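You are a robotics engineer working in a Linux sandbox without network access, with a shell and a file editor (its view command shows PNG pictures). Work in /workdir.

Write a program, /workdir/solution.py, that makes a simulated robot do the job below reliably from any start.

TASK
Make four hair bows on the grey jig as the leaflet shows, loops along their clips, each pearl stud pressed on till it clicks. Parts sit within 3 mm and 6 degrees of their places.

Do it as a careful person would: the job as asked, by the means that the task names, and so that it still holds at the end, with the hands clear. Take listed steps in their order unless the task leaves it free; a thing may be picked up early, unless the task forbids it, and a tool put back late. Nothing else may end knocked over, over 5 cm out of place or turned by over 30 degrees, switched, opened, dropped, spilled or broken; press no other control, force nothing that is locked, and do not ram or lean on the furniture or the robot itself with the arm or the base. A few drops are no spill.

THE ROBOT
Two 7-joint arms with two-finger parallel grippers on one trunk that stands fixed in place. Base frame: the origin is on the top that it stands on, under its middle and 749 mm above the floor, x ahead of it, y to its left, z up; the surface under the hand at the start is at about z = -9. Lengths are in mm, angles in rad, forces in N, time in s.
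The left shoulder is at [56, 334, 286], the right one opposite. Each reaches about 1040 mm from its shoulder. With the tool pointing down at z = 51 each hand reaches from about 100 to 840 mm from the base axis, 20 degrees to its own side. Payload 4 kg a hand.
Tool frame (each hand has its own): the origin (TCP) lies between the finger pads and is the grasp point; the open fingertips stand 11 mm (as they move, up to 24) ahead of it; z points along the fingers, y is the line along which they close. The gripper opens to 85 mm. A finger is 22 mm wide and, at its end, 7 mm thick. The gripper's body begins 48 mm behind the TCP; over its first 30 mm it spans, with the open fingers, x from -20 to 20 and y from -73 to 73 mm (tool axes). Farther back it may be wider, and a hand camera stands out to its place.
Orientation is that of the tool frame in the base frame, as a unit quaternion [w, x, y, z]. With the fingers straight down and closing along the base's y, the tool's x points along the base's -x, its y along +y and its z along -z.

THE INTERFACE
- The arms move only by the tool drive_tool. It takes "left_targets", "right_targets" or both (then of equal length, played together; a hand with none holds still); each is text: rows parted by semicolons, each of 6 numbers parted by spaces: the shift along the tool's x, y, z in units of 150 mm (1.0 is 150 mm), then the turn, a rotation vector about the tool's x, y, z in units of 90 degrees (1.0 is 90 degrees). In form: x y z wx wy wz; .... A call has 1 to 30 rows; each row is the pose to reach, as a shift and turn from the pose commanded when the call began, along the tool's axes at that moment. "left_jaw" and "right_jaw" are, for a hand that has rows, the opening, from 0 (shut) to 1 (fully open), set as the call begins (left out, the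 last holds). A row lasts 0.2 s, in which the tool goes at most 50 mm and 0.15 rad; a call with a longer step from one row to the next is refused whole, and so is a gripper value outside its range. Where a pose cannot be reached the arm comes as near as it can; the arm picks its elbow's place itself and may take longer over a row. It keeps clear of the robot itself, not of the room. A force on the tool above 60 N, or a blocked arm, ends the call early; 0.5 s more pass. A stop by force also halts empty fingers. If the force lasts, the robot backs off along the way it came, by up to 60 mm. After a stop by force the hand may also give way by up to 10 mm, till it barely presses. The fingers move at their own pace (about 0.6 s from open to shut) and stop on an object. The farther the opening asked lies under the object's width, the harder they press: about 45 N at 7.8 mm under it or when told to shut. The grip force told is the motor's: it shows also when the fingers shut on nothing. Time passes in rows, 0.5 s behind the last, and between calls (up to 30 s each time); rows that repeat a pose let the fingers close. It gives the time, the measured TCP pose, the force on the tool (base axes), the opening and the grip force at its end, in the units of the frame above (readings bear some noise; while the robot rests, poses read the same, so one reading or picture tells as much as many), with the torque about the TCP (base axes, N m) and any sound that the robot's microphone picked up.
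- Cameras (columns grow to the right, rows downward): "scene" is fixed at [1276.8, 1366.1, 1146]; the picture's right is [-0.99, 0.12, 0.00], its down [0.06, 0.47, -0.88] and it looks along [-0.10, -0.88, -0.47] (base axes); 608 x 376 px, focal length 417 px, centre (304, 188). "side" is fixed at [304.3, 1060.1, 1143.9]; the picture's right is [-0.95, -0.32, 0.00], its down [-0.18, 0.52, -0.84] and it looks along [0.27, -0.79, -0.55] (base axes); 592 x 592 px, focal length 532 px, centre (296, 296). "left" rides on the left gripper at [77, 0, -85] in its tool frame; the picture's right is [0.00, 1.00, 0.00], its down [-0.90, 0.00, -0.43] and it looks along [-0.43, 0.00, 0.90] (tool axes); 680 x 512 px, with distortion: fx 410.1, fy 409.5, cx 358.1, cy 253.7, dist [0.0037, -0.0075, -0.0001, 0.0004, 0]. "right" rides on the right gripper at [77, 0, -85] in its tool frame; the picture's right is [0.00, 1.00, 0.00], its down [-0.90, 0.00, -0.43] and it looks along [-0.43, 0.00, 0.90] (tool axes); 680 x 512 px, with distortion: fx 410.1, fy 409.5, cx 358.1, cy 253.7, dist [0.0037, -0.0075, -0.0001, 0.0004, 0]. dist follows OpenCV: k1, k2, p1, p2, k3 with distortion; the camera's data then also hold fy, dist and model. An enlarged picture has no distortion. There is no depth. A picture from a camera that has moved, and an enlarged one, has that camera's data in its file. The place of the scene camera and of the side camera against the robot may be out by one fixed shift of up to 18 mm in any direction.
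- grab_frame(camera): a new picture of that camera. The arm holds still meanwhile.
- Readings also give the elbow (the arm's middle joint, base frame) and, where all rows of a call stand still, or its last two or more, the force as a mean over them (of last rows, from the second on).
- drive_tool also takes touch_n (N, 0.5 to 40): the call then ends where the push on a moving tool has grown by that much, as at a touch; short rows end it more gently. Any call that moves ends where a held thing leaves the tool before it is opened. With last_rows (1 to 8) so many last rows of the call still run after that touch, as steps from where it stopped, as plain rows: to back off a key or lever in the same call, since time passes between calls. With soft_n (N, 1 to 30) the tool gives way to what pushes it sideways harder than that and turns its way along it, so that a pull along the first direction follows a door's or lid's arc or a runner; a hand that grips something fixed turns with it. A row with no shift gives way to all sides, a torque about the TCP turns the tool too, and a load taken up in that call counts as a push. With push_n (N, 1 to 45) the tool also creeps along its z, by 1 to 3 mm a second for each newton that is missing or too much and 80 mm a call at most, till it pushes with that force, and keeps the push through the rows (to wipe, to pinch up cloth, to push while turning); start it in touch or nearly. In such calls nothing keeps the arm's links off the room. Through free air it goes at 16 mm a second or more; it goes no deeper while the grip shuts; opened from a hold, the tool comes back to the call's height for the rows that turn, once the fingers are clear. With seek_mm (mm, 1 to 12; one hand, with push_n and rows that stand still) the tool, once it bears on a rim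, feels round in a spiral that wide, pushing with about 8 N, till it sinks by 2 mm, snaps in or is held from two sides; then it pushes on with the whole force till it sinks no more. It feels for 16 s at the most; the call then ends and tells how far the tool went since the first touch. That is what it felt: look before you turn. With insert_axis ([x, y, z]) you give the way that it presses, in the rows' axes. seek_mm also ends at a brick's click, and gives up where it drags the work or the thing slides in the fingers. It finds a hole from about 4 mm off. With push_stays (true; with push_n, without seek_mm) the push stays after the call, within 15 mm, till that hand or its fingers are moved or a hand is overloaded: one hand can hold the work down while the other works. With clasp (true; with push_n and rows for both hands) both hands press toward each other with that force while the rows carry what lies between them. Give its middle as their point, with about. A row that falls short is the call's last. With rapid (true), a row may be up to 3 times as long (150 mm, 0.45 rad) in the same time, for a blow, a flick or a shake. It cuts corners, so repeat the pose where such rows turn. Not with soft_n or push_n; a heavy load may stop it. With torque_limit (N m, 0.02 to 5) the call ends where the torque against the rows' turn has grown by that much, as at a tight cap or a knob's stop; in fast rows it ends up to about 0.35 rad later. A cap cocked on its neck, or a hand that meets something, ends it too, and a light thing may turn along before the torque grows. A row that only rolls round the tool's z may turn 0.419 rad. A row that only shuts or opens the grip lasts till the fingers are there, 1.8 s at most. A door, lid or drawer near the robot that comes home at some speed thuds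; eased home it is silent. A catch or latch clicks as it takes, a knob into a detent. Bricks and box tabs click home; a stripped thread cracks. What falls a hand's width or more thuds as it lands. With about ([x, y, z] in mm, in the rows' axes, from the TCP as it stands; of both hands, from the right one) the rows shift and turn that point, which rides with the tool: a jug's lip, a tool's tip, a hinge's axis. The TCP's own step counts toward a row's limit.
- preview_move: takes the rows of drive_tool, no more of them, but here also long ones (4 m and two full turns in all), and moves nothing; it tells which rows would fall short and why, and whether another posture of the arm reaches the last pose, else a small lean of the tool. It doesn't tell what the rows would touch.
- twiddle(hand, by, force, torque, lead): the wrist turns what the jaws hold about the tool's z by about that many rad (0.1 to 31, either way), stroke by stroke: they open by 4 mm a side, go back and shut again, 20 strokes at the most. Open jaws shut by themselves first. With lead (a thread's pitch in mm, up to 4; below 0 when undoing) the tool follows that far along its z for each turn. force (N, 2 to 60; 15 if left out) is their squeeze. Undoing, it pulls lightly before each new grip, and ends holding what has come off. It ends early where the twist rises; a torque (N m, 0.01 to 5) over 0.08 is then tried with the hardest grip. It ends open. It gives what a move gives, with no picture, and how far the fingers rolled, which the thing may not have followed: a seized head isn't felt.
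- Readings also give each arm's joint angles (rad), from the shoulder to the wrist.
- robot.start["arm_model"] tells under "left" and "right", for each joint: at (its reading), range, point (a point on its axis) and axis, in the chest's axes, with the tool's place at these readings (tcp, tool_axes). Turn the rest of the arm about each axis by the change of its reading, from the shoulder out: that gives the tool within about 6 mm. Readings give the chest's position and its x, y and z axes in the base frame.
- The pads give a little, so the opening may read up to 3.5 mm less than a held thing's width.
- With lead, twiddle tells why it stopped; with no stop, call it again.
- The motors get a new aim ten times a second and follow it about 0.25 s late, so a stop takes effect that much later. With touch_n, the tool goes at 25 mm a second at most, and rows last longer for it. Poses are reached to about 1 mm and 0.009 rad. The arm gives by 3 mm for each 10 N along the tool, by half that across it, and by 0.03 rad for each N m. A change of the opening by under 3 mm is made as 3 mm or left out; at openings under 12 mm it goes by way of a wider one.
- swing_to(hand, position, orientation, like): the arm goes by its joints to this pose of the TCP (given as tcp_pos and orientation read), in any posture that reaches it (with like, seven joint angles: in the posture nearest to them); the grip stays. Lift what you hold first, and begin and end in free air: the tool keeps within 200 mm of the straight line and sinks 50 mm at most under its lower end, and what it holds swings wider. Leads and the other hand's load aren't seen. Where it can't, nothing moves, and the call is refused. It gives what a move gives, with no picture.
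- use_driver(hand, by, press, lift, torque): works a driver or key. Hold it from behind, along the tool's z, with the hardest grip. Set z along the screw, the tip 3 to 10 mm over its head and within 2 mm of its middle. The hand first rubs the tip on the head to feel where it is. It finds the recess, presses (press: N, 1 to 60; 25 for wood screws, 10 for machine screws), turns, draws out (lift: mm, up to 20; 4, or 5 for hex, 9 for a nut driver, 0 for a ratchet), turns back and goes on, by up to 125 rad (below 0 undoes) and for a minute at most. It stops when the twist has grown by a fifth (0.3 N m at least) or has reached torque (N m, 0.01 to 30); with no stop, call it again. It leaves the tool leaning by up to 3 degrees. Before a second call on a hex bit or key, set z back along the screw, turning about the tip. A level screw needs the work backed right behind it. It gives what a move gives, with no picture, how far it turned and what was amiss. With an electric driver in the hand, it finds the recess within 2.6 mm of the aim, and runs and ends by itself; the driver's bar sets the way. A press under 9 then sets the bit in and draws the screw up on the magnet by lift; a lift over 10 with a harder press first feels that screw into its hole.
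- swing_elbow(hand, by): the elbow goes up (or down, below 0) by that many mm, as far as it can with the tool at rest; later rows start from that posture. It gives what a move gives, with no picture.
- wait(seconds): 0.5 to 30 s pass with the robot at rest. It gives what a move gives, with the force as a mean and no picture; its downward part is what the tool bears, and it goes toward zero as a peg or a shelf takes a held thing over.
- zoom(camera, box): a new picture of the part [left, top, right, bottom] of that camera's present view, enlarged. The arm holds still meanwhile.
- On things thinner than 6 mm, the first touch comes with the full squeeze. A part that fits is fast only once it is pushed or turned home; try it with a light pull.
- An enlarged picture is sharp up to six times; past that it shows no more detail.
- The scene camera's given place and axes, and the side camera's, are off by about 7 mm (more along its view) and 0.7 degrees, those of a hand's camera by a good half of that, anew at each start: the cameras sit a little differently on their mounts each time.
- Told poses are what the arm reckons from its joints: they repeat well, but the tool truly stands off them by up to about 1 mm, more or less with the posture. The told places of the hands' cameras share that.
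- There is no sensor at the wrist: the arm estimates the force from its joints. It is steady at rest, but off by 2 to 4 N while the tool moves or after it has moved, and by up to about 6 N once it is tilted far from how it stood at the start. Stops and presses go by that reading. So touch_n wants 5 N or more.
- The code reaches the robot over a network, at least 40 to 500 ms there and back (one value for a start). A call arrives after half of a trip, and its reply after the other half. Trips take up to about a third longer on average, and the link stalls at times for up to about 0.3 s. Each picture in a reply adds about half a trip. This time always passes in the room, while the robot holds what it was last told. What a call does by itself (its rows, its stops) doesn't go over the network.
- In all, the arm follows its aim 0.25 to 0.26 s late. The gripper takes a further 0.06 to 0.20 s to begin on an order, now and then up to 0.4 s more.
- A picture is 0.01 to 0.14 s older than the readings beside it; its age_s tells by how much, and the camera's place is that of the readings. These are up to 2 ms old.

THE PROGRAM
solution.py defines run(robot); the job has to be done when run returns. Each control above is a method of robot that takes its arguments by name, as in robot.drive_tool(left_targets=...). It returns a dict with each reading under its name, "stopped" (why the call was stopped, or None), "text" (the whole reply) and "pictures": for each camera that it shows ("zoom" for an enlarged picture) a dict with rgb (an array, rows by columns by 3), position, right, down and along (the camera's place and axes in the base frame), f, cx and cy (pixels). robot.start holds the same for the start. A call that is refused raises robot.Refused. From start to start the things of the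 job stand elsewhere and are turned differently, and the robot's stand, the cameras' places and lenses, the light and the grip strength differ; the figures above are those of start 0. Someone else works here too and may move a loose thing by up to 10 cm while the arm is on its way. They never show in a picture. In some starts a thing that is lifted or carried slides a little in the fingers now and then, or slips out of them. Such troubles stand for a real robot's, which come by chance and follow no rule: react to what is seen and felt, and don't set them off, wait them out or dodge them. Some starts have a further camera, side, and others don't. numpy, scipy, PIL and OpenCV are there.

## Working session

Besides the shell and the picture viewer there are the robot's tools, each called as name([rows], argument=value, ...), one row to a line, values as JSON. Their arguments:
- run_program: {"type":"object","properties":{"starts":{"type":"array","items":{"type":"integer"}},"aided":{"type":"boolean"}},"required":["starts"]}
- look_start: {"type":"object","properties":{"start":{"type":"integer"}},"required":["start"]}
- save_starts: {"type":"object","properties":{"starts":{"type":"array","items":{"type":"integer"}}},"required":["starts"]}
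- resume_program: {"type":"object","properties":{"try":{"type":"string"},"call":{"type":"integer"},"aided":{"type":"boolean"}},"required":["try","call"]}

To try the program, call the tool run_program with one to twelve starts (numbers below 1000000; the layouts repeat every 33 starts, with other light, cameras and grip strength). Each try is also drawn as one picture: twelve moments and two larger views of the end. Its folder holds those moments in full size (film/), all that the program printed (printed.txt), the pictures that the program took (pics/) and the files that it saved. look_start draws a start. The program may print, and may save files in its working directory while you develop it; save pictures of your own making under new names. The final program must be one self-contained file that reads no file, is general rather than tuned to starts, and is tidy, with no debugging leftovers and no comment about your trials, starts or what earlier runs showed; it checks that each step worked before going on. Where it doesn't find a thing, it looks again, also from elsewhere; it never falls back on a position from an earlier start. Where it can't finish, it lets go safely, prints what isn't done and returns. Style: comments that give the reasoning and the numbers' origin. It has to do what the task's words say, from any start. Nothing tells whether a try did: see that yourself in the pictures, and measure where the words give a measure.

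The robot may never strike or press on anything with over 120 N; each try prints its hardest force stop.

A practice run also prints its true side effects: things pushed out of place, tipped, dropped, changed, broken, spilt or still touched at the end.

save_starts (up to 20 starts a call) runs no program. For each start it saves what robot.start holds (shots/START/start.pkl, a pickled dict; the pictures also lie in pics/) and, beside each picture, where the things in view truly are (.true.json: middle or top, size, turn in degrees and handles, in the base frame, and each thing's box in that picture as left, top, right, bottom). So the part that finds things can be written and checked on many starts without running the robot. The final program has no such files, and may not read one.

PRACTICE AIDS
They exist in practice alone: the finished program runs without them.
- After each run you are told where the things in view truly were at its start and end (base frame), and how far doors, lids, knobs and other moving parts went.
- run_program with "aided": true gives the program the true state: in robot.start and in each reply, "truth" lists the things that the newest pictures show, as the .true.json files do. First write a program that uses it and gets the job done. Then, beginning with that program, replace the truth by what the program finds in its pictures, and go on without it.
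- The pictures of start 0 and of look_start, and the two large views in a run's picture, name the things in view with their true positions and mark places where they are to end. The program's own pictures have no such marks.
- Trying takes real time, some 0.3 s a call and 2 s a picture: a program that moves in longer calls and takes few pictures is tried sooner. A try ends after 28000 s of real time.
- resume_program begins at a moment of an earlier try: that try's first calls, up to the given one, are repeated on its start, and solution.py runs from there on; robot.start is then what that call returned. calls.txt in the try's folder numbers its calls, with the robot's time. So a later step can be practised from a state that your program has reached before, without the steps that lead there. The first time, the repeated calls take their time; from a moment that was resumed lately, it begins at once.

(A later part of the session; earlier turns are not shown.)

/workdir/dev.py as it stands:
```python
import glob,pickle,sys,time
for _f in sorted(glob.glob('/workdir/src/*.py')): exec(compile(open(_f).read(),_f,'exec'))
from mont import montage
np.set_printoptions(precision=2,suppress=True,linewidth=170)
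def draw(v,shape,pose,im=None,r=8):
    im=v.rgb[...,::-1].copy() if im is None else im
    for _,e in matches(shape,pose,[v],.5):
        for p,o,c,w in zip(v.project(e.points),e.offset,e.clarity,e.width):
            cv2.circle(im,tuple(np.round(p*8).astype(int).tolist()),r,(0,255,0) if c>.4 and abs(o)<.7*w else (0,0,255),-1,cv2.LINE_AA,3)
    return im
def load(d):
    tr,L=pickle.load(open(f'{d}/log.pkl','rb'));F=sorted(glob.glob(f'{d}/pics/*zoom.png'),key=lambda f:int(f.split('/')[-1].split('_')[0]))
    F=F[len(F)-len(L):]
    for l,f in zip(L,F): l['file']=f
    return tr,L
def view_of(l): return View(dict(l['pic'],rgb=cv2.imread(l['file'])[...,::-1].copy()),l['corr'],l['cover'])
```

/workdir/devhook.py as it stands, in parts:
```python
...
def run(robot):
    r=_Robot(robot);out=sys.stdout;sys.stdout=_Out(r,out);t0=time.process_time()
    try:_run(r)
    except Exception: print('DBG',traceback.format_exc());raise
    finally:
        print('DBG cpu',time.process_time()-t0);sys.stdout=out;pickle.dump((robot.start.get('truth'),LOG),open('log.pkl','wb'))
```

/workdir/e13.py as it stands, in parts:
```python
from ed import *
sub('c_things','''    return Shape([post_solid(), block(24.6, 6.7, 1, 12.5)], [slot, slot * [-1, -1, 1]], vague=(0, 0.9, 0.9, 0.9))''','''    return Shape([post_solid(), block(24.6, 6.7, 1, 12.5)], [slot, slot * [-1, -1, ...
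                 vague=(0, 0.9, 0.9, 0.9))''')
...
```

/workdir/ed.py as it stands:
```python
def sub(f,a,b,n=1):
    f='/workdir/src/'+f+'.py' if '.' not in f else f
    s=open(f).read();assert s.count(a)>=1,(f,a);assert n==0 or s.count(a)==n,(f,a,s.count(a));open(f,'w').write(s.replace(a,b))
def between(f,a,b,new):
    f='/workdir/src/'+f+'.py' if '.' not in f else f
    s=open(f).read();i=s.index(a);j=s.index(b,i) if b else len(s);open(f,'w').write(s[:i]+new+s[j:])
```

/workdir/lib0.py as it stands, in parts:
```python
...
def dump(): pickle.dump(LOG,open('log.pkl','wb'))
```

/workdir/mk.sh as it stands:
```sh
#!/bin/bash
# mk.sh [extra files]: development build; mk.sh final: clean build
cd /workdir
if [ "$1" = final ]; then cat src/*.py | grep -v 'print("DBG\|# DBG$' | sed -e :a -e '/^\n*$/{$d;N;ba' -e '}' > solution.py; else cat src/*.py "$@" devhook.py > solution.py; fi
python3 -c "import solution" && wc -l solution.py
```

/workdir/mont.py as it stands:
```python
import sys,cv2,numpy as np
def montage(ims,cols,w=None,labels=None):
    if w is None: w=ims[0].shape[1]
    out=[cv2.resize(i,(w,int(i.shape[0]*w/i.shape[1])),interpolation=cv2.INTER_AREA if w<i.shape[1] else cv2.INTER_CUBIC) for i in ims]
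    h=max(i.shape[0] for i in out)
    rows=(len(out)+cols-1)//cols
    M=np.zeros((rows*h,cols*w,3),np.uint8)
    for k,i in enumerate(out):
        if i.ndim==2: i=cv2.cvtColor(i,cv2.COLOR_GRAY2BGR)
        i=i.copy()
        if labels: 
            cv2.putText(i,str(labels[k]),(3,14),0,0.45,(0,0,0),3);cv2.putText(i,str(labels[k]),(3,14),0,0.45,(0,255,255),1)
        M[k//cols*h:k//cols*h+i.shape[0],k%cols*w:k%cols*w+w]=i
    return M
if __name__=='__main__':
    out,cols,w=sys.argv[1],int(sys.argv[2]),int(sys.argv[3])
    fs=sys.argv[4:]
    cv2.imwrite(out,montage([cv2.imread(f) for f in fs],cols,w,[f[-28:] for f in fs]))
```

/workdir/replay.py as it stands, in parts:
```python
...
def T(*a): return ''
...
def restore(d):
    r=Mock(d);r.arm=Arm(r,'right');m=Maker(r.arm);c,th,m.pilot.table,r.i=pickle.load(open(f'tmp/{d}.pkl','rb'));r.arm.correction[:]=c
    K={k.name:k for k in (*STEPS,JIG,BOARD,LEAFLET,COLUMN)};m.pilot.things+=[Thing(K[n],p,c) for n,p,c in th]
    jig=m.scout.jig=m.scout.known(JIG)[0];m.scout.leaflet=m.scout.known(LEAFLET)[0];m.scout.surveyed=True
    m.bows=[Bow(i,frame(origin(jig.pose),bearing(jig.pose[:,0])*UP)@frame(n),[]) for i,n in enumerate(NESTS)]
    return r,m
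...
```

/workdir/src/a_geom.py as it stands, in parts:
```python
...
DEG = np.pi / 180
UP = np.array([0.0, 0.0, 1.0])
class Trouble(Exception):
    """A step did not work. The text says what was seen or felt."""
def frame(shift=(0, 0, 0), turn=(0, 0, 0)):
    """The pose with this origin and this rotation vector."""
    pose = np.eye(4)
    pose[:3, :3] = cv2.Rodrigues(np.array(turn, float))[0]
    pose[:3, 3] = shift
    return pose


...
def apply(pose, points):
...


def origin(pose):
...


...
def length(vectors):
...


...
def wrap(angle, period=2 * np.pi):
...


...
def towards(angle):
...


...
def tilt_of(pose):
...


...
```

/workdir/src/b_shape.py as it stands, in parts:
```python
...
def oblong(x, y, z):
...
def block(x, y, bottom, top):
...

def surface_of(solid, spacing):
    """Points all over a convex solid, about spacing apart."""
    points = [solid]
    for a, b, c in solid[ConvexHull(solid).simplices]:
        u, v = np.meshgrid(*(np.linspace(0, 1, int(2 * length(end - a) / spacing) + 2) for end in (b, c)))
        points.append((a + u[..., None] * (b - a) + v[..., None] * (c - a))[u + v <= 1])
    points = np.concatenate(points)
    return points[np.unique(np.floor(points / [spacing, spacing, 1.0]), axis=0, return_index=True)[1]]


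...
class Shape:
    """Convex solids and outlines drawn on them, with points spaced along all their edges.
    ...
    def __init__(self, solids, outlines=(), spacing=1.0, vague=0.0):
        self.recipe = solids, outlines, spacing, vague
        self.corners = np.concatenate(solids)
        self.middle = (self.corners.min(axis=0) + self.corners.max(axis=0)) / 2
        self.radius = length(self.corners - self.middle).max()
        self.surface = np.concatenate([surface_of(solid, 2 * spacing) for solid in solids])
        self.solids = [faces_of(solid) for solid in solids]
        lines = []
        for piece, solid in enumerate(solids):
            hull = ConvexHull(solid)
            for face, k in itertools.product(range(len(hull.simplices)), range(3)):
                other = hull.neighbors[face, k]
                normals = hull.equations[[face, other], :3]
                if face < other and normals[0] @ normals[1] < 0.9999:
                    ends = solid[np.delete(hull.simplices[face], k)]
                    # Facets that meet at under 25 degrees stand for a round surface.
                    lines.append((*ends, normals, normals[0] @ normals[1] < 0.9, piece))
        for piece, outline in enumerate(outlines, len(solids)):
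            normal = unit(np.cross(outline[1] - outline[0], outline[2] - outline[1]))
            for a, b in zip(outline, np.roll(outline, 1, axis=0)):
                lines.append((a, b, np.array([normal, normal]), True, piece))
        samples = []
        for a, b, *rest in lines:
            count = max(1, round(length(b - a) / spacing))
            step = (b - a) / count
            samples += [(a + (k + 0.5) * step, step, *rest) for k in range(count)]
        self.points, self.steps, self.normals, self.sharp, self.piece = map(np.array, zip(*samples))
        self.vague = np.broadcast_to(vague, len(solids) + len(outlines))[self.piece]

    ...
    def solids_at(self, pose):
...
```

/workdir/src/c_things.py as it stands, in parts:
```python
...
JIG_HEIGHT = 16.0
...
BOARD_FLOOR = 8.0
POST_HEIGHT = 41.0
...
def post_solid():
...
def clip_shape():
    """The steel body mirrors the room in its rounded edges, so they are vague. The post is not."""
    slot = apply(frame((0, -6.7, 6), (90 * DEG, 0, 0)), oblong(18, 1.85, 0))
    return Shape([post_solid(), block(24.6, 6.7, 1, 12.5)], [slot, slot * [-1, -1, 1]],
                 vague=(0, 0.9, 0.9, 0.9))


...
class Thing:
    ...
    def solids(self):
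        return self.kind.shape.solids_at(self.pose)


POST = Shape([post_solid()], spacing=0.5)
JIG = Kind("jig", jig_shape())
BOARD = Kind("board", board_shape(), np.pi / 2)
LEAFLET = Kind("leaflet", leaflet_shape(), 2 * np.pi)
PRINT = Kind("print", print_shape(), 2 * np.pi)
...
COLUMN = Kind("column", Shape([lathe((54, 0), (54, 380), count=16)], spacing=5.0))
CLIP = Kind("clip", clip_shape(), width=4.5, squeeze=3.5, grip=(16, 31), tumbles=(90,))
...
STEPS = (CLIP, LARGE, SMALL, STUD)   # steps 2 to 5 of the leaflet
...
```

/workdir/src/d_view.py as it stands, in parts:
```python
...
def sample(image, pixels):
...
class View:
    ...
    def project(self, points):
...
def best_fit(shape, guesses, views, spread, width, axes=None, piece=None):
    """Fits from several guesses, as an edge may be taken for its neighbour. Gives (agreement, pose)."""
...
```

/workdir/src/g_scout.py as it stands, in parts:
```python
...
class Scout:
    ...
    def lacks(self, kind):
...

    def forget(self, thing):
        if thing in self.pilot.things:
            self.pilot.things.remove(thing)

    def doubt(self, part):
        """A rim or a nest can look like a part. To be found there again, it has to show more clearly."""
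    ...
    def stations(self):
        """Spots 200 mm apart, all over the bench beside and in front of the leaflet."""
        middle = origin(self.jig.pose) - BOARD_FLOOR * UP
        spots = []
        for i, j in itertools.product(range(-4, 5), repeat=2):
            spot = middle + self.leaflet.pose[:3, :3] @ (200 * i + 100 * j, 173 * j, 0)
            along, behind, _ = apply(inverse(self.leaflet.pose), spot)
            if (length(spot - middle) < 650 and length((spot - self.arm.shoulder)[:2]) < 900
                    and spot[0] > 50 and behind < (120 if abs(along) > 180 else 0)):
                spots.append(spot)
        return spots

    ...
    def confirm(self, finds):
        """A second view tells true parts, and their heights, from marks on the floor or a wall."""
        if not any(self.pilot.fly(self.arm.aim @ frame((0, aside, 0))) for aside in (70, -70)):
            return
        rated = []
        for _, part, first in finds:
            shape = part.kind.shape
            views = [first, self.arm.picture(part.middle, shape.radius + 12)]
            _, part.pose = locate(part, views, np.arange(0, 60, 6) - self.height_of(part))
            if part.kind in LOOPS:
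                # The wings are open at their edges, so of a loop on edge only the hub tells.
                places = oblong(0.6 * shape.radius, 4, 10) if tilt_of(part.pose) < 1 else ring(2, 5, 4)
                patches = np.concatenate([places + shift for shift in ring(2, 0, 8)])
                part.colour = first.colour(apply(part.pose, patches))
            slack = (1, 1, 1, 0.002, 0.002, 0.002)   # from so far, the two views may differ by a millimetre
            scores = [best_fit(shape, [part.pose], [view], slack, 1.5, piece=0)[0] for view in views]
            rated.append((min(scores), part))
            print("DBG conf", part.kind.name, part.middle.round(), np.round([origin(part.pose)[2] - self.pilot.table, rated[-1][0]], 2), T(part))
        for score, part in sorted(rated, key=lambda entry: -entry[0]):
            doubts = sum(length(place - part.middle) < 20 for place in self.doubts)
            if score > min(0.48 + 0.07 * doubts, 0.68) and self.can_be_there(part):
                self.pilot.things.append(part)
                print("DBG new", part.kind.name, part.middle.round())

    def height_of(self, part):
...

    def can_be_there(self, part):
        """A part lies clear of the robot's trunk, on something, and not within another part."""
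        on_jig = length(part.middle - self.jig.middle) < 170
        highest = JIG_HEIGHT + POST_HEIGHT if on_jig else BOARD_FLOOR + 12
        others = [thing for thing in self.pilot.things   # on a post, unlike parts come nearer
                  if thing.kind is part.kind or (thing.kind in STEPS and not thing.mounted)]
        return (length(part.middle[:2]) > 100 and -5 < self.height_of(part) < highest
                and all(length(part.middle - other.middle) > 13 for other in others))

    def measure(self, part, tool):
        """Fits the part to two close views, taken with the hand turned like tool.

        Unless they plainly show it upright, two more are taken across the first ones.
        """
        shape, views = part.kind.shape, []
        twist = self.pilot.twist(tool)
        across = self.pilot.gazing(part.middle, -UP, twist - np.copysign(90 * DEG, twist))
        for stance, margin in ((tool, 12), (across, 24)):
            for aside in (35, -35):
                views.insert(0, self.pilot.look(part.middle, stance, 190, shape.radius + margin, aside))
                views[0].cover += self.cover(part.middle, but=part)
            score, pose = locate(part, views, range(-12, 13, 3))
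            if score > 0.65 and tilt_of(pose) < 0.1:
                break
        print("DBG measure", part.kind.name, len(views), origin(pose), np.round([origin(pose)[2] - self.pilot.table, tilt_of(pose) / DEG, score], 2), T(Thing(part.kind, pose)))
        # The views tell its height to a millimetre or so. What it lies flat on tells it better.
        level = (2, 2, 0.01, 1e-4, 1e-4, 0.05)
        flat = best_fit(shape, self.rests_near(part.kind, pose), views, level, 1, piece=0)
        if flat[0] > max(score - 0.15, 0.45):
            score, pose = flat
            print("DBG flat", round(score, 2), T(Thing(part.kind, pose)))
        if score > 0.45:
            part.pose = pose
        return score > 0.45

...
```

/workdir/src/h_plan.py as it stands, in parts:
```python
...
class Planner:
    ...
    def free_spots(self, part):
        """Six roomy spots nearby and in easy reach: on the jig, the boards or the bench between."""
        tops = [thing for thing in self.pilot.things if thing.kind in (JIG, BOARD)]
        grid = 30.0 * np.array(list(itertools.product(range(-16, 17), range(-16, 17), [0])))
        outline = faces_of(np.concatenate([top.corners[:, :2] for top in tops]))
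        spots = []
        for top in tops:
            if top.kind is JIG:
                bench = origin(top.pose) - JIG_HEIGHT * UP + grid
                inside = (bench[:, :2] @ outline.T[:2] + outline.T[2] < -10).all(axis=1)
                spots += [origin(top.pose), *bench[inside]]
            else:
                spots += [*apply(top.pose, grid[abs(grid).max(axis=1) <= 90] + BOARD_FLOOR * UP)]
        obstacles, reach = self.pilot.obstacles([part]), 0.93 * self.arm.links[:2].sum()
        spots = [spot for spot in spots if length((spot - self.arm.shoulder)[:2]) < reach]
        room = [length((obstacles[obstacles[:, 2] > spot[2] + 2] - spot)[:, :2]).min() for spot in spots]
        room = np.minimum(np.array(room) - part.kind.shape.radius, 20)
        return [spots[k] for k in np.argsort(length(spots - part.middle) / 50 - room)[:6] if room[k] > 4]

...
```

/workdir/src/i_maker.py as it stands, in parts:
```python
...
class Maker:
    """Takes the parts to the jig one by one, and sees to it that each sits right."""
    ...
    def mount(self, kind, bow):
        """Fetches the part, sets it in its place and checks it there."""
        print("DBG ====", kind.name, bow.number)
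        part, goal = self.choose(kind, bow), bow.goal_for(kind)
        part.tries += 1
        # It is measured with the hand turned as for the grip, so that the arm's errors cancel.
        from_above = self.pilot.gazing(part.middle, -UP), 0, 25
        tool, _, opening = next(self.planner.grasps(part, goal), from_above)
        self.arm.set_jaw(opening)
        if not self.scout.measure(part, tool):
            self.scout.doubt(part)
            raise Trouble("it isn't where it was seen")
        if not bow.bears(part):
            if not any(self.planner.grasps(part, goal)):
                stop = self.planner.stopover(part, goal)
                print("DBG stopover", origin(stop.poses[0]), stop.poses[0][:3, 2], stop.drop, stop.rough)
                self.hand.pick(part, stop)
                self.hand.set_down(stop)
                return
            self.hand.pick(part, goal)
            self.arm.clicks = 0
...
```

```bash
cd /workdir && cat runs/0{17,18,19,20,21,22}_start*/log.txt 2>/dev/null| grep " measure " | awk '{k=$4; ok=($0 ~ /T\[/)?"near":"far"; match($0,/\] \[[^]]*\]/); s=substr($0,RSTART+3,RLENGTH-4); n=split(s,a," "); b=int(a[3]*20)/20; u=(a[2]>45)?"L":"U"; c[k" "ok u" "b]++} END{for(x in c) print x,c[x]}' | sort | awk '{k=$1" "$2; if(k!=p){printf "\n%s:",k;p=k}; printf " %s×%s",$3,$4}'; echo; for w in above load site post; do echo -n "$w: "; cat runs/0{19,20,21,22}_start*/log.txt | grep " $w " | sed -E 's/^[^]]*\] ([0-9.]+).*/\1/' | sort -n | head -12 | tr '\n' ' '; echo; done; cat ed.py; grep -n "class Scout" -A12 src/g_scout.py; grep -n "surveyed" src/*.py; cat inj.py
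```

```text
clip farL: 0.45×5 0.5×13
clip nearL: 0.45×4 0.5×2 0.55×2 0.6×6 0.65×8 0.7×5 0.75×2 0.8×2 0.85×1
clip nearU: 0.4×1 0.55×1 0.6×1 0.65×2 0.7×12 0.75×40 0.8×63 0.85×73 0.9×15
large nearU: 0.5×1 0.55×1 0.6×6 0.65×27 0.7×55 0.75×88 0.8×52 0.85×1
small nearL: 0.75×1
small nearU: 0.7×3 0.75×11 0.8×46 0.85×114 0.9×42
stud farU: 0.8×1 0.85×3 0.9×15 0.95×29
stud nearL: 0.8×1 0.85×2 0.9×1
stud nearU: 0.8×6 0.85×16 0.9×84 0.95×80
above: 0.0 0.02 0.03 0.04 0.05 0.34 0.37 0.64 0.64 0.65 0.66 0.69 
load: 0.18 0.47 0.47 0.49 0.49 0.49 0.49 0.52 0.52 0.53 0.53 0.53 
site: 0.41 0.41 0.51 0.54 0.56 0.59 0.59 0.62 0.63 0.63 0.63 0.66 
post: 0.64 0.67 0.67 0.7 0.71 0.71 0.72 0.72 0.74 0.75 0.75 0.75 
def sub(f,a,b,n=1):
    f='/workdir/src/'+f+'.py' if '.' not in f else f
    s=open(f).read();assert s.count(a)>=1,(f,a);assert n==0 or s.count(a)==n,(f,a,s.count(a));open(f,'w').write(s.replace(a,b))
def between(f,a,b,new):
    f='/workdir/src/'+f+'.py' if '.' not in f else f
    s=open(f).read();i=s.index(a);j=s.index(b,i) if b else len(s);open(f,'w').write(s[:i]+new+s[j:])
17:class Scout:
18-    """Finds the things with the hand camera and keeps the pilot's list of them."""
19-
20-    def __init__(self, pilot):
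21-        self.pilot, self.arm = pilot, pilot.arm
22-        self.jig = self.leaflet = None
23-        self.surveyed = False
24-        self.doubts = []   # places where a part seemed to be, and wasn't at a closer look
25-
26-    def known(self, kind):
27-        return [thing for thing in self.pilot.things if thing.kind is kind]
28-
29-    def tops(self):
src/g_scout.py:23:        self.surveyed = False
src/g_scout.py:166:        self.surveyed = True
src/g_scout.py:211:        if not (self.surveyed and self.lacks(kind)):
# ---- dev only: lets parts fall and sets loops askew, to try the recovery ----
_insert=Maker.insert;_line_up=Hand.line_up;_S={}
def _rng(self):
    if 'r' not in _S:
        _S['r']=np.random.default_rng(int(abs(self.scout.jig.pose[0,3])*1000));_S['n']=0;_S['drops']={4*k+int(_S['r'].integers(4))+k for k in range(4)}
    return _S['r']
def insert(self,bow):
    r=_rng(self);_S['n']+=1
    if _S['n']-1 in _S['drops']:
        tool=self.hand.setting(bow.goal_for(self.pilot.load.kind))
        if self.pilot.fly(moved(tool,r.uniform(0,150)*unit((origin(self.arm.pose)-origin(tool))*(1,1,0)))):
            self.arm.set_jaw(45);raise Trouble('test drop: the held thing left the tool')
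    _S['askew']=self.pilot.load.kind in LOOPS and r.random()<.25
    _insert(self,bow)
    if _S['askew']: print('DBG askew');self.pilot.glide(moved(self.arm.aim,turn=r.choice([-20,-7,7,20])*DEG*UP))
Maker.insert=insert
LIMIT=3500
```

```bash
cd /workdir && cat > t27.py <<'EOF'
from dev import *
# collects measure sets of clips: (run, indices, pose, score, truth)
out=[]
for d in sorted(glob.glob('runs/0*_start*')):
    if int(d[5:8])<14: continue
    try: tr,L=load(d)
    except Exception: continue
    for n,l in enumerate(L):
        if l['tag'] not in('measure','confirm','reach_for','check_load'): continue
        F=[f for f in l['fits'] if f[0]=='CLIP']
        if not F or 'file' not in l: continue
        _,pose,r=max(F,key=lambda f:f[2])[:3];mid=apply(pose,CLIP.shape.middle)
        c=[t for t in l['truth'] or [] if 'clip' in t['name']]
        t=min(c,key=lambda t:length(t['centre']-mid)) if c else None
        if t is not None and length(t['centre']-mid)>30: t=None
        l=dict(l,fits=None,truth=None);out.append(dict(run=d,n=n,l=l,pose=pose,r=r,t=t))
pickle.dump(out,open('tmp/clips.pkl','wb'))
import collections
print(collections.Counter((o['l']['tag'],None if o['t'] is None else o['t'].get('tilt',0)>45) for o in out))
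print([o['t'] for o in out if o['t'] and o['t'].get('tilt',0)>45][0])
Ly=[o for o in out if o['t'] and o['t'].get('tilt',0)>45 and o['l']['tag']=='measure' and tilt_of(o['pose'])>1]
seen=set();ims=[];lab=[]
for o in Ly:
    key=(o['run'].split('start')[1],tuple(np.round(np.array(o['t']['centre'])/20)))
    if key in seen: continue
    seen.add(key);v=view_of(o['l']);pose=o['pose'];s=np.sign(pose[2,1])
    x,z=np.meshgrid(np.arange(-30,30,.125),np.arange(44,-4,-.125))
    im=sample(v.rgb,v.project(apply(pose,np.dstack([x,0*x+6.7*s,z]))))[...,::-1].copy()
    for zz in (1,4.15,7.85,12.5): cv2.line(im,(0,int((44-zz)*8)),(40,int((44-zz)*8)),(0,0,255),1);cv2.line(im,(220,int((44-zz)*8)),(260,int((44-zz)*8)),(0,0,255),1)
    ims.append(im);lab.append(f"{o['run'][5:]} {o['r']:.2f}")
print(len(ims));cv2.imwrite('tmp/m.png',montage(ims[:20],5,390,lab[:20]))
EOF
python3 t27.py
```

```text
Counter({('confirm', None): 1134, ('measure', False): 866, ('confirm', False): 196, ('reach_for', False): 170, ('check_load', False): 170, ('measure', True): 98, ('measure', None): 72, ('reach_for', True): 34, ('confirm', True): 30, ('reach_for', None): 18, ('check_load', True): 11, ('check_load', None): 1})
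{'name': 'bow clip', 'centre': [818.0, -269.0, 3.0], 'size': [50.0, 14.0, 41.0], 'yaw': -130.0, 'tilt': 90, 'foot_top_z': [-4.0, 10.0]}
19
```

View /workdir/tmp/m.png

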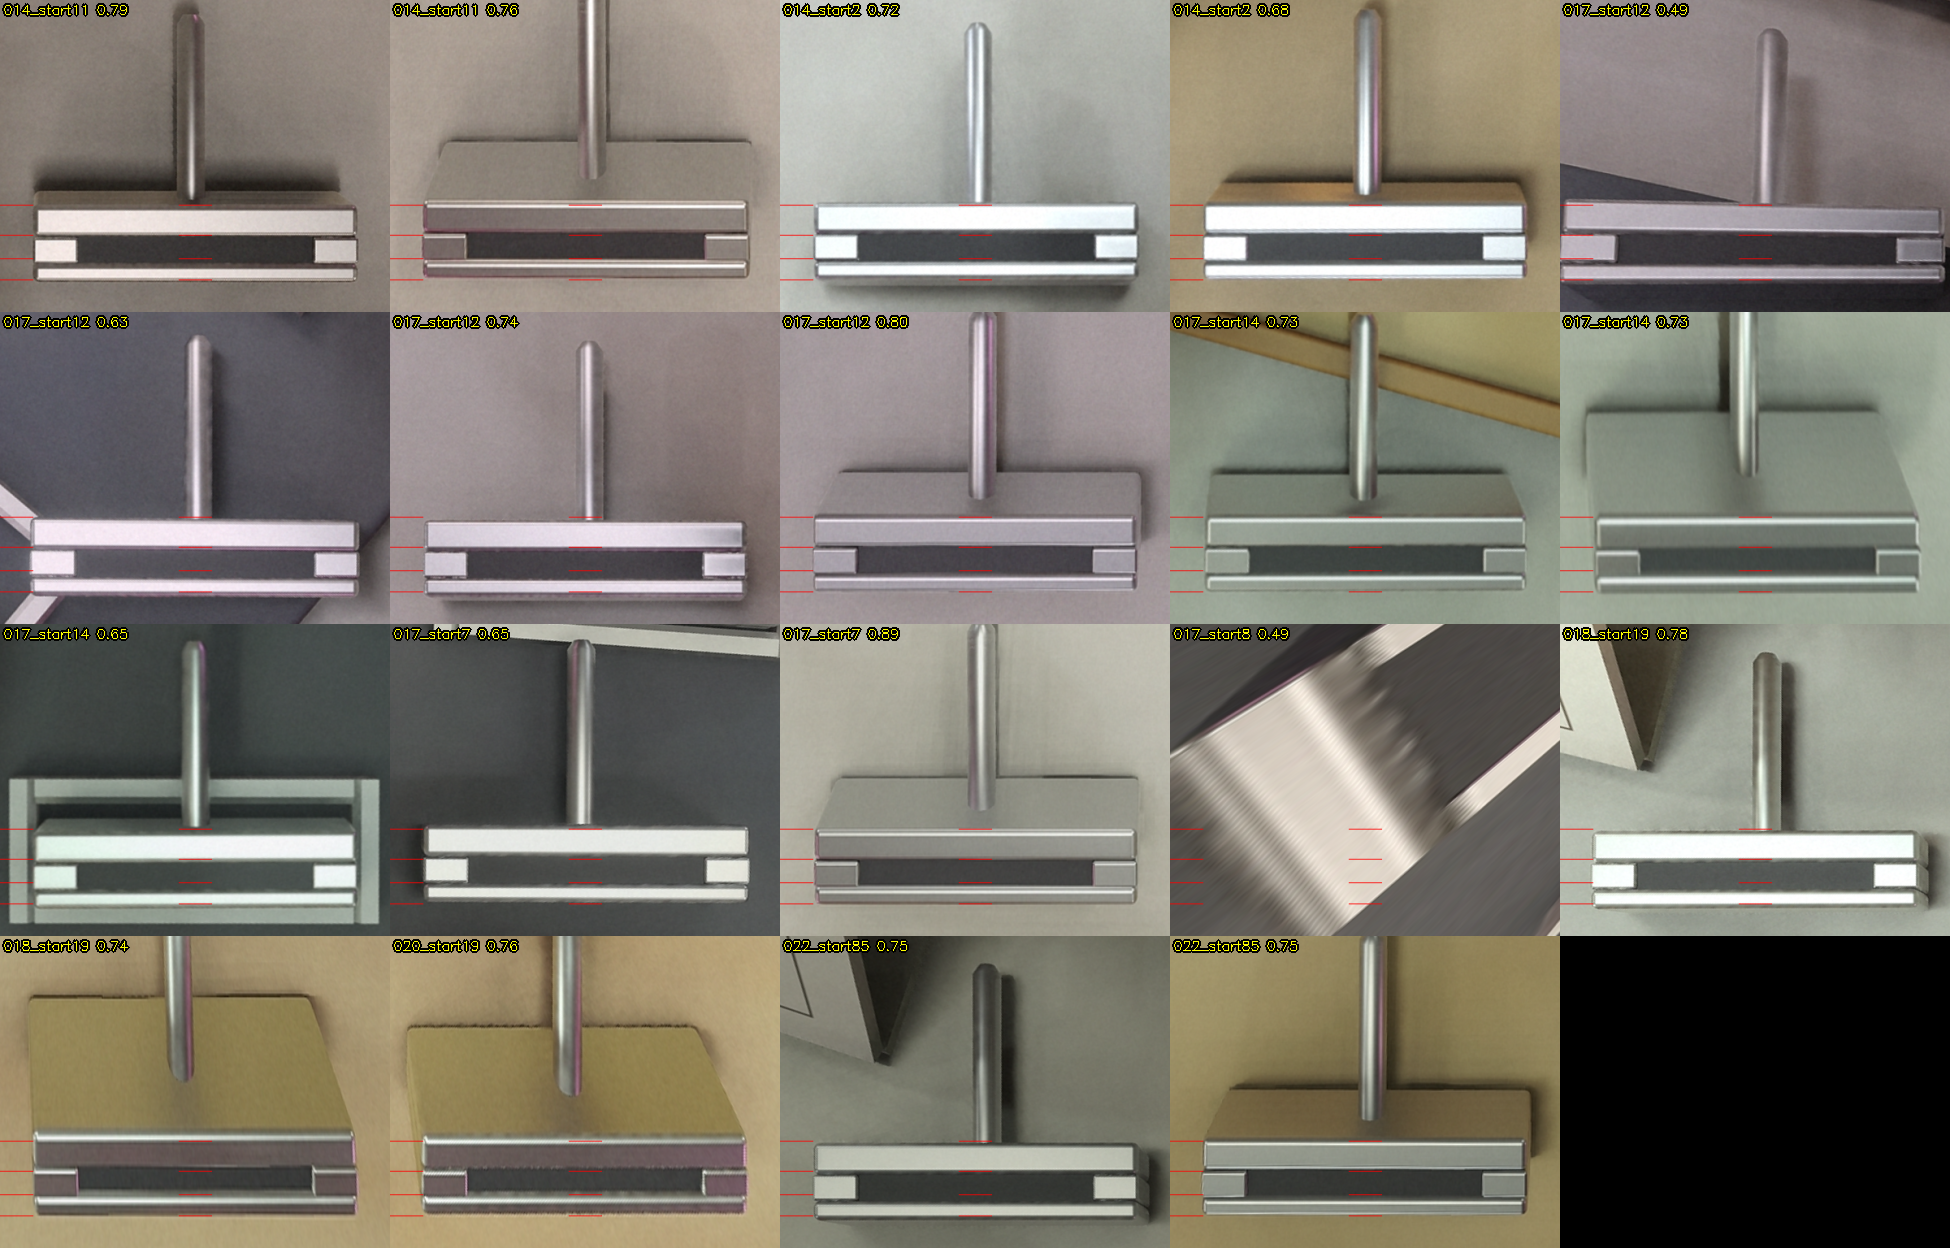

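```bash
cd /workdir && cat > t28.py <<'EOF'
from dev import *
O=pickle.load(open('tmp/clips.pkl','rb'))
def model(lo,hi,bot,top,v=.9,sx=18,hx=24.6):
    slot = apply(frame((0, -6.7, (lo+hi)/2), (90 * DEG, 0, 0)), oblong(sx, (hi-lo)/2, 0))
    return Shape([post_solid(), block(hx, 6.7, bot, top)], [slot, slot * [-1, -1, 1]],vague=(0, 0.9, v, v))
M=[o for o in O if o['l']['tag']=='measure'];P=[]
i=0
while i+1<len(M):
    a,b=M[i],M[i+1]
    if a['run']==b['run'] and b['n']==a['n']+1: P.append((a,b));i+=2
    else: i+=1
G={'L':[p for p in P if p[0]['t'] and p[0]['t'].get('tilt',0)>45 and p[0]['r']>.4],'U':[p for p in P if p[0]['t'] and p[0]['t'].get('tilt',0)<5 and p[0]['r']>.4][::6],'F':[p for p in P if not p[0]['t']][::3]}
G={k:[([view_of(o['l']) for o in p],p[0]) for p in g] for k,g in G.items()}
for args in eval(sys.argv[1]):
    s=model(*args);print(args)
    for k,g in G.items():
        R=[]
        for V,o in g:
            sc,p=best_fit(s,[o['pose'],o['pose']@frame((0,0,.7)),o['pose']@frame((0,0,-.7))],V,(4,4,4,.05,.05,.1),1.5,piece=0)
            d=(apply(p,(0,0,20.5))-o['t']['centre'])@p[:3,:3] if o['t'] else np.zeros(3)
            R.append([sc,*d,abs(wrap(tilt_of(p)/DEG,90))])
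        R=np.array(R);print('  ',k,len(R),np.percentile(R[:,0],[0,10,25,50,100]),'bias',np.median(R[:,1:4],axis=0),'mad',np.median(abs(R[:,1:]),axis=0))
EOF
timeout 550 python3 t28.py "[(4.15,7.85,1,12.5),(3.3,7.9,.7,12.5),(3,8,.5,12.5),(3.5,7.9,.8,12.6),(3.3,8.1,.7,12.7,.9,18.3)]"
```

```text
(4.15, 7.85, 1, 12.5)
   L 49 [0.49 0.51 0.59 0.7  0.89] bias [ 0.05 -0.16 -0.57] mad [0.32 0.55 0.65 1.87]
   U 71 [0.42 0.69 0.78 0.84 0.92] bias [ 0.09 -0.1  -0.36] mad [0.35 0.41 0.47 0.85]
   F 12 [0.48 0.5  0.51 0.54 0.55] bias [0. 0. 0.] mad [0.   0.   0.   1.23]
(3.3, 7.9, 0.7, 12.5)
   L 49 [0.49 0.53 0.61 0.73 0.89] bias [ 0.04 -0.27 -0.62] mad [0.34 0.53 0.64 1.64]
   U 71 [0.42 0.7  0.78 0.84 0.92] bias [ 0.06 -0.1  -0.31] mad [0.34 0.41 0.34 0.85]
   F 12 [0.5  0.5  0.51 0.53 0.55] bias [0. 0. 0.] mad [0.  0.  0.  1.3]
(3, 8, 0.5, 12.5)
   L 49 [0.5  0.54 0.61 0.72 0.88] bias [ 0.03 -0.36 -0.67] mad [0.35 0.62 0.72 1.21]
   U 71 [0.42 0.7  0.78 0.84 0.92] bias [ 0.06 -0.09 -0.27] mad [0.39 0.43 0.33 0.86]
   F 12 [0.49 0.52 0.52 0.53 0.55] bias [0. 0. 0.] mad [0.   0.   0.   1.24]
(3.5, 7.9, 0.8, 12.6)
   L 49 [0.49 0.53 0.6  0.73 0.9 ] bias [ 0.04 -0.23 -0.62] mad [0.34 0.71 0.68 1.87]
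   U 71 [0.42 0.7  0.78 0.84 0.92] bias [ 0.03 -0.1  -0.36] mad [0.34 0.41 0.42 0.83]
   F 12 [0.49 0.5  0.51 0.52 0.55] bias [0. 0. 0.] mad [0.   0.   0.   1.32]
(3.3, 8.1, 0.7, 12.7, 0.9, 18.3)
   L 49 [0.44 0.52 0.6  0.73 0.87] bias [ 0.02 -0.3  -0.74] mad [0.32 0.63 0.77 1.61]
   U 71 [0.42 0.7  0.78 0.84 0.92] bias [ 0.05 -0.1  -0.37] mad [0.33 0.41 0.41 0.83]
   F 12 [0.5  0.51 0.52 0.53 0.55] bias [0. 0. 0.] mad [0.   0.   0.   1.28]
```

```bash
cd /workdir && cat > e15.py <<'EOF'
from ed import *
sub('c_things','frame((0, -6.7, 6), (90 * DEG, 0, 0)), oblong(18, 1.85, 0))','frame((0, -6.7, 5.6), (90 * DEG, 0, 0)), oblong(18, 2.35, 0))')
sub('c_things','block(24.6, 6.7, 1, 12.5)','block(24.6, 6.7, 0.8, 12.5)')
sub('b_shape','''        self.radius = length(self.corners - self.middle).max()
''','''        self.radius = length(self.corners - self.middle).max()
        self.cores = np.array([solid.mean(axis=0) for solid in solids])
''')
sub('c_things','''        return self.kind.shape.solids_at(self.pose)
''','''        return self.kind.shape.solids_at(self.pose)

    def overlaps(self, other):
        cores = apply(self.pose, self.kind.shape.cores)
        return (length(self.middle - other.middle) < 13
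                or any(within(cores, faces).any() for faces in other.solids))
''')
sub('b_shape','''def surface_of(''','''def within(points, faces, depth=0.0):
    return (points @ faces[:, :-1].T + faces[:, -1] < -depth).all(axis=1)


def surface_of(''')
sub('h_plan','''                inside = (bench[:, :2] @ outline.T[:2] + outline.T[2] < -10).all(axis=1)
                spots += [origin(top.pose), *bench[inside]]
''','''                spots += [origin(top.pose), *bench[within(bench[:, :2], outline, 10)]]
''')
sub('g_scout','        self.surveyed = False\n','        self.surveys = 0\n')
sub('g_scout','        self.surveyed = True\n','        self.surveys += 1\n')
sub('g_scout','if not (self.surveyed and self.lacks(kind)):','if not self.misses(kind):')
sub('g_scout','''    def forget(self, thing):''','''    def misses(self, kind):
        return self.surveys > 0 and self.lacks(kind)

    def forget(self, thing):''')
sub('g_scout','''        """Spots 200 mm apart, all over the bench beside and in front of the leaflet."""
        middle = origin(self.jig.pose) - BOARD_FLOOR * UP
        spots = []
        for i, j in itertools.product(range(-4, 5), repeat=2):
            spot = middle + self.leaflet.pose[:3, :3] @ (200 * i + 100 * j, 173 * j, 0)
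''','''        """Spots 200 mm apart, all over the bench beside and in front of the leaflet.

        Steel mirrors the bench and hardly shows from some places, so each survey has other spots.
        """
        middle = origin(self.jig.pose) - BOARD_FLOOR * UP
        shift = 100 * towards(2.4 * self.surveys) * (self.surveys > 0)
        spots = []
        for i, j in itertools.product(range(-4, 5), repeat=2):
            spot = middle + shift + self.leaflet.pose[:3, :3] @ (200 * i + 100 * j, 173 * j, 0)
''')
sub('g_scout','''            if score > min(0.48 + 0.07 * doubts, 0.68) and self.can_be_there(part):
''','''            # A faint likeness of a missing part is worth the close look that comes before any grip.
            least = 0.36 if self.misses(part.kind) and not doubts else min(0.48 + 0.07 * doubts, 0.68)
            if score > least and self.can_be_there(part):
''')
between('g_scout','    def can_be_there(','    def measure(','''    def clashes(self, part):
        """The other parts, and any arm's base, that it would lie within. On a post, unlike parts do."""
        return [other for other in self.pilot.things
                if other is not part and other.kind in (COLUMN, *STEPS) and part.overlaps(other)
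                and (other.kind is part.kind or not other.mounted)]

    def can_be_there(self, part):
        """A part lies clear of the robot's trunk, on something, and not within another part."""
        on_jig = length(part.middle - self.jig.middle) < 170
        highest = JIG_HEIGHT + POST_HEIGHT if on_jig else BOARD_FLOOR + 12
        return length(part.middle[:2]) > 100 and -5 < self.height_of(part) < highest and not self.clashes(part)

    def examine(self, part, tool):
        """Measures a loose part. Whatever else was listed in its place is then taken off the list."""
        if not self.measure(part, tool) or any(other.mounted for other in self.clashes(part)):
            self.doubt(part)
            raise Trouble("it isn't where it was seen")
        for other in self.clashes(part):
            if other.kind in STEPS:
                self.forget(other)

''')
sub('i_maker','''        if not self.scout.measure(part, tool):
            self.scout.doubt(part)
            raise Trouble("it isn't where it was seen")
''','''        self.scout.examine(part, tool)
''')
EOF
python3 e15.py && sed -i 's/m.scout.surveyed=True/m.scout.surveys=1/' replay.py && grep -n "def confirm" -A32 src/g_scout.py | grep -v DBG; awk 'length>110' src/*.py | grep -v DBG; grep -n "zoom" runs/028_start102/calls.txt | sed -n 128,133p
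```

```text
253:    def confirm(self, finds):
254-        """A second view tells true parts, and their heights, from marks on the floor or a wall."""
255-        if not any(self.pilot.fly(self.arm.aim @ frame((0, aside, 0))) for aside in (70, -70)):
256-            return
257-        rated = []
258-        for _, part, first in finds:
259-            shape = part.kind.shape
260-            views = [first, self.arm.picture(part.middle, shape.radius + 12)]
261-            _, part.pose = locate(part, views, np.arange(0, 60, 6) - self.height_of(part))
262-            if part.kind in LOOPS:
263-                # The wings are open at their edges, so of a loop on edge only the hub tells.
264-                places = oblong(0.6 * shape.radius, 4, 10) if tilt_of(part.pose) < 1 else ring(2, 5, 4)
265-                patches = np.concatenate([places + shift for shift in ring(2, 0, 8)])
266-                part.colour = first.colour(apply(part.pose, patches))
267-            slack = (1, 1, 1, 0.002, 0.002, 0.002)   # from so far, the two views may differ by a millimetre
268-            scores = [best_fit(shape, [part.pose], [view], slack, 1.5, piece=0)[0] for view in views]
269-            rated.append((min(scores), part))
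271-        for score, part in sorted(rated, key=lambda entry: -entry[0]):
272-            doubts = sum(length(place - part.middle) < 20 for place in self.doubts)
273-            # A faint likeness of a missing part is worth the close look that comes before any grip.
274-            least = 0.36 if self.misses(part.kind) and not doubts else min(0.48 + 0.07 * doubts, 0.68)
275-            if score > least and self.can_be_there(part):
276-                self.pilot.things.append(part)
278-
279-    def height_of(self, part):
280-        return part.foot[2] - self.pilot.table
281-
282-    def clashes(self, part):
283-        """The other parts, and any arm's base, that it would lie within. On a post, unlike parts do."""
284-        return [other for other in self.pilot.things
285-                if other is not part and other.kind in (COLUMN, *STEPS) and part.overlaps(other)
        return length(part.middle[:2]) > 100 and -5 < self.height_of(part) < highest and not self.clashes(part)
311:311 792.1 s zoom
314:314 794.0 s zoom
319:319 799.4 s zoom
328:328 814.0 s zoom
329:329 824.7 s zoom
330:330 825.0 s zoom
```

```bash
cd /workdir && cat > e16.py <<'EOF'
from ed import *
sub('g_scout','''            # A faint likeness of a missing part is worth the close look that comes before any grip.
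            least = 0.36 if self.misses(part.kind) and not doubts else min(0.48 + 0.07 * doubts, 0.68)
            if score > least and self.can_be_there(part):
''','''            # A faint likeness of a missing clip is worth the close look that comes before any grip.
            lenient = part.kind is CLIP and self.misses(CLIP) and not doubts
            if score > (0.36 if lenient else min(0.48 + 0.07 * doubts, 0.68)) and self.can_be_there(part):
''')
sub('g_scout','''        return length(part.middle[:2]) > 100 and -5 < self.height_of(part) < highest and not self.clashes(part)
''','''        return (length(part.middle[:2]) > 100 and -5 < self.height_of(part) < highest
                and not self.clashes(part))
''')
EOF
python3 e16.py; cat > clipsonly.py <<'EOF'
# ---- dev only: stops after the clips ----
_mount=Maker.mount
def mount(self,kind,bow):
    if kind is not CLIP:
        for b in self.bows: b.setbacks=99
        return
    _mount(self,kind,bow)
Maker.mount=mount
LIMIT=3000
EOF
timeout 400 python3 replay.py 028_start85 | grep -i "clip\|done\|^[0-9]"; ./mk.sh clipsonly.py
```

```text
46 [426.5  -91.   440.78] [385.6, -35.2, 432.1] 1895.3270270270273 2446.2 46
2041 solution.py
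```

resume_program(try="028_start102", call=328, aided=true)

```text
start 102: the program crashed; ended at 814 s after 0 calls; force stops 0; side effects: none; picture: runs/030_start102/film.png
truly, at the start (base frame, mm): bow jig middle [469.0, -62.0, 3.0], turned 135.0 degrees; bow clip middle [683.0, -336.0, 21.0], turned 126.0 degrees; large ribbon loop middle [716.0, -175.0, 6.0], turned 120.0 degrees; small ribbon loop middle [277.0, 115.0, 6.0], turned 143.0 degrees; bow clip middle [720.0, -312.0, 21.0], turned -47.0 degrees; large ribbon loop middle [765.0, -143.0, 6.0], turned 122.0 degrees; small ribbon loop middle [238.0, 72.0, 6.0], turned 140.0 degrees; bow clip middle [780.0, -273.0, 21.0], turned 122.0 degrees; large ribbon loop middle [596.0, -423.0, -2.0], turned -40.0 degrees; small ribbon loop middle [355.0, 201.0, 6.0], turned 137.0 degrees; bow clip middle [829.0, -241.0, 21.0], turned 120.0 degrees; large ribbon loop middle [675.0, -242.0, 6.0], turned 144.0 degrees; small ribbon loop middle [397.0, 278.0, -2.0], turned 148.0 degrees; pearl stud middle [335.0, 104.0, 8.0], turned -136.0 degrees; pearl stud middle [326.0, 315.0, 0.0], turned 76.0 degrees; pearl stud middle [366.0, 141.0, 8.0], turned -51.0 degrees
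truly, at the end (base frame, mm): bow jig middle [469.0, -62.0, 3.0], turned 135.0 degrees; bow clip middle [683.0, -336.0, 21.0], turned 126.0 degrees; large ribbon loop middle [716.0, -175.0, 6.0], turned 120.0 degrees; small ribbon loop middle [277.0, 115.0, 6.0], turned 143.0 degrees; bow clip middle [381.0, -161.0, 0.0], turned -2.0 degrees; large ribbon loop middle [765.0, -143.0, 6.0], turned 122.0 degrees; small ribbon loop middle [238.0, 72.0, 6.0], turned 140.0 degrees; bow clip middle [780.0, -273.0, 21.0], turned 122.0 degrees; large ribbon loop middle [596.0, -423.0, -2.0], turned -40.0 degrees; small ribbon loop middle [355.0, 201.0, 6.0], turned 137.0 degrees; bow clip middle [829.0, -241.0, 21.0], turned 120.0 degrees; large ribbon loop middle [675.0, -242.0, 6.0], turned 144.0 degrees; small ribbon loop middle [397.0, 278.0, -2.0], turned 148.0 degrees; pearl stud middle [335.0, 104.0, 8.0], turned -136.0 degrees; pearl stud middle [326.0, 315.0, 0.0], turned 76.0 degrees; pearl stud middle [175.0, 112.0, 8.0], turned 170.0 degrees

Traceback (most recent call last):
  File "solution.py", line 2038, in run
    try:_run(r)
        ~~~~^^^
  File "solution.py", line 1963, in run
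    maker, idle = Maker(Arm(robot, "right")), Arm(robot, "left")
                        ~~~^^^^^^^^^^^^^^^^
  File "solution.py", line 715, in __init__
    picture = robot.start["pictures"][side]
              ~~~~~~~~~~~~~~~~~~~~~~~^^^^^^
KeyError: 'right'
```

```bash
cd /workdir && cat skew.py x3.py | head -50
```

```text
def sweeps(self, loop, turn):
    """The ways on which the fingers, astride the end of a wing, can turn a loop on its post."""
    end, half_width, _ = loop.kind.shape.corners.max(axis=0)
    boxes, obstacles = hand_boxes(2 * half_width + 9, 1), self.obstacles_round(loop, [loop])
    # The pads reach 8 mm along the wing and a little below its middle, clear of the other loop.
    place = (end + PAD - 8, 0, 3.5 + fingertip(2 * half_width))
    turns = np.linspace(0, turn, int(abs(turn) / 0.06) + 2)
    ways = [[moved(wing, turn=angle * UP) @ tool_pose(place, heading) for angle in turns]
            for wing in likes_of(loop.kind, loop.pose) for heading in (0, np.pi)]
    return sorted((way for way in ways if all(self.is_open_to(tool, boxes, obstacles, 0.22) for tool in way)),
                  key=lambda way: self.strain(way[-1]))

def turn(self, loop, turn):
    """Leads a wing round between loose fingers, and centres it by closing them just to its width.

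    That puts no load on the post, which could set the other loop turning.
    """
    way = next((way for way in self.planner.sweeps(loop, turn) if self.pilot.hover(way[0])), None)
    if way is None:
        raise Trouble(f"the fingers can't get at the {loop.kind.name}'s wings")
    width = np.ptp(loop.kind.shape.corners[:, 1])
    self.arm.set_jaw(width + 9)
    self.descend(way[0])
    self.pilot.drive(way)
    self.arm.set_jaw(width)
    print("DBG skewed", round(turn / DEG, 1), self.arm.opening, width, self.arm.robot.last["right_grasp_force"], origin(inverse(way[-1]) @ self.arm.pose))
    self.arm.set_jaw(width + 9)
    self.pilot.rise()

Planner.sweeps=sweeps;Hand.turn=turn
del turn

LIMIT=3200
def run(robot):
    robot.start=dict(robot.start,pictures=robot.grab_frame(camera="right")["pictures"])
    m=Maker(Arm(robot,"right"));sc=m.scout
    m.pilot.things.append(Thing(COLUMN,frame((56,334,0))))
    sc.survey=lambda *a:0
    sc.jig=Thing(JIG,np.array([[0.8057864136305579, -0.5922056822967267, -0.0008279274554148165, 419.2941150509725], [0.5922062528587037, 0.8057858473523707, 0.0009603549732388224, 71.67763894022157], [9.8404554033592e-05, -0.0012641448057084655, 0.999999196126904, 9.682251977407578], [0.0, 0.0, 0.0, 1.0]]));sc.leaflet=Thing(LEAFLET,np.array([[-0.6732946069531017, -0.739374142852235, -0.0004991286324349943, 313.0098209201822], [0.7393704625731607, -0.6732931269207778, 0.00277205981030038, -125.0963090745557], [-0.0023856492238438247, 0.0014973719525797637, 0.9999960332696406, -6.105947491862466], [0.0, 0.0, 0.0, 1.0]]));m.pilot.things+=[sc.jig,sc.leaflet];m.arm.correction=np.array([[0.9999866299020632, -0.0001659809796388242, 0.005178648627897386, -1.0241426309355557], [0.0001395308710923879, 0.9999868953230222, 0.005127726050133561, 0.0502105655989378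], [-0.005169192224138131, -0.005116799051892334, 1.0019543944903502, -0.04459128504987952], [0.0, 0.0, 0.0, 1.0]]);m.pilot.table=sc.jig.pose[2,3]-16
    level = frame(origin(sc.jig.pose), bearing(sc.jig.pose[:, 0]) * UP)
    m.bows=[Bow(n,level@frame(nest),[]) for n,nest in enumerate(NESTS)]
    for b in m.bows:
        b.parts=[Thing(k,b.site@frame(k.seat*UP),mounted=True) for k in STEPS];b.clicked=True;m.pilot.things+=b.parts
    m.work()
    rng=np.random.default_rng(1)
    for r in range(4):
        for b in m.bows:
            for l in b.parts[1:3]:
                with m.noting('skew'): m.hand.turn(l,rng.uniform(-1,1)*(15,30,40,40)[r]*DEG)
```

```bash
cd /workdir && python3 - <<'EOF'
from ed import *
sub('devhook.py','''def run(robot):
''','''def run(robot):
    if not {'left','right'}<=set(robot.start['pictures']):
        w=robot.wait(seconds=1)
        robot.start=dict(robot.start,**dict(w,pictures={c:robot.grab_frame(camera=c)["pictures"][c] for c in('left','right')}))
''')
EOF
./mk.sh clipsonly.py
```

```text
2044 solution.py
```

resume_program(try="028_start102", call=328, aided=true)

```text
start 102: the program ran to its end; ended at 1865 s after 564 calls; force stops 0; side effects: none; picture: runs/031_start102/film.png
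truly, at the start (base frame, mm): bow jig middle [469.0, -62.0, 3.0], turned 135.0 degrees; bow clip middle [683.0, -336.0, 21.0], turned 126.0 degrees; large ribbon loop middle [716.0, -175.0, 6.0], turned 120.0 degrees; small ribbon loop middle [277.0, 115.0, 6.0], turned 143.0 degrees; bow clip middle [720.0, -312.0, 21.0], turned -47.0 degrees; large ribbon loop middle [765.0, -143.0, 6.0], turned 122.0 degrees; small ribbon loop middle [238.0, 72.0, 6.0], turned 140.0 degrees; bow clip middle [780.0, -273.0, 21.0], turned 122.0 degrees; large ribbon loop middle [596.0, -423.0, -2.0], turned -40.0 degrees; small ribbon loop middle [355.0, 201.0, 6.0], turned 137.0 degrees; bow clip middle [829.0, -241.0, 21.0], turned 120.0 degrees; large ribbon loop middle [675.0, -242.0, 6.0], turned 144.0 degrees; small ribbon loop middle [397.0, 278.0, -2.0], turned 148.0 degrees; pearl stud middle [335.0, 104.0, 8.0], turned -136.0 degrees; pearl stud middle [326.0, 315.0, 0.0], turned 76.0 degrees; pearl stud middle [366.0, 141.0, 8.0], turned -51.0 degrees
truly, at the end (base frame, mm): bow jig middle [469.0, -62.0, 3.0], turned 135.0 degrees; bow clip middle [402.0, -48.0, 29.0], turned 135.0 degrees; large ribbon loop middle [716.0, -175.0, 6.0], turned 120.0 degrees; small ribbon loop middle [277.0, 115.0, 6.0], turned 143.0 degrees; bow clip middle [483.0, -130.0, 29.0], turned 134.0 degrees; large ribbon loop middle [765.0, -143.0, 6.0], turned 122.0 degrees; small ribbon loop middle [238.0, 72.0, 6.0], turned 140.0 degrees; bow clip middle [455.0, 6.0, 29.0], turned 135.0 degrees; large ribbon loop middle [596.0, -423.0, -2.0], turned -40.0 degrees; small ribbon loop middle [355.0, 201.0, 6.0], turned 137.0 degrees; bow clip middle [537.0, -76.0, 29.0], turned 135.0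 degrees; large ribbon loop middle [675.0, -242.0, 6.0], turned 144.0 degrees; small ribbon loop middle [397.0, 278.0, -2.0], turned 148.0 degrees; pearl stud middle [335.0, 104.0, 8.0], turned -136.0 degrees; pearl stud middle [175.0, 112.0, 8.0], turned 170.0 degrees; pearl stud middle [366.0, 141.0, 8.0], turned -51.0 degrees
The clip for bow 1: it isn't where it was seen
The clip for bow 1: there is no room for the hand at its place
Not done: all from the large loop for bow 1 on; all from the large loop for bow 2 on; all from the l
```

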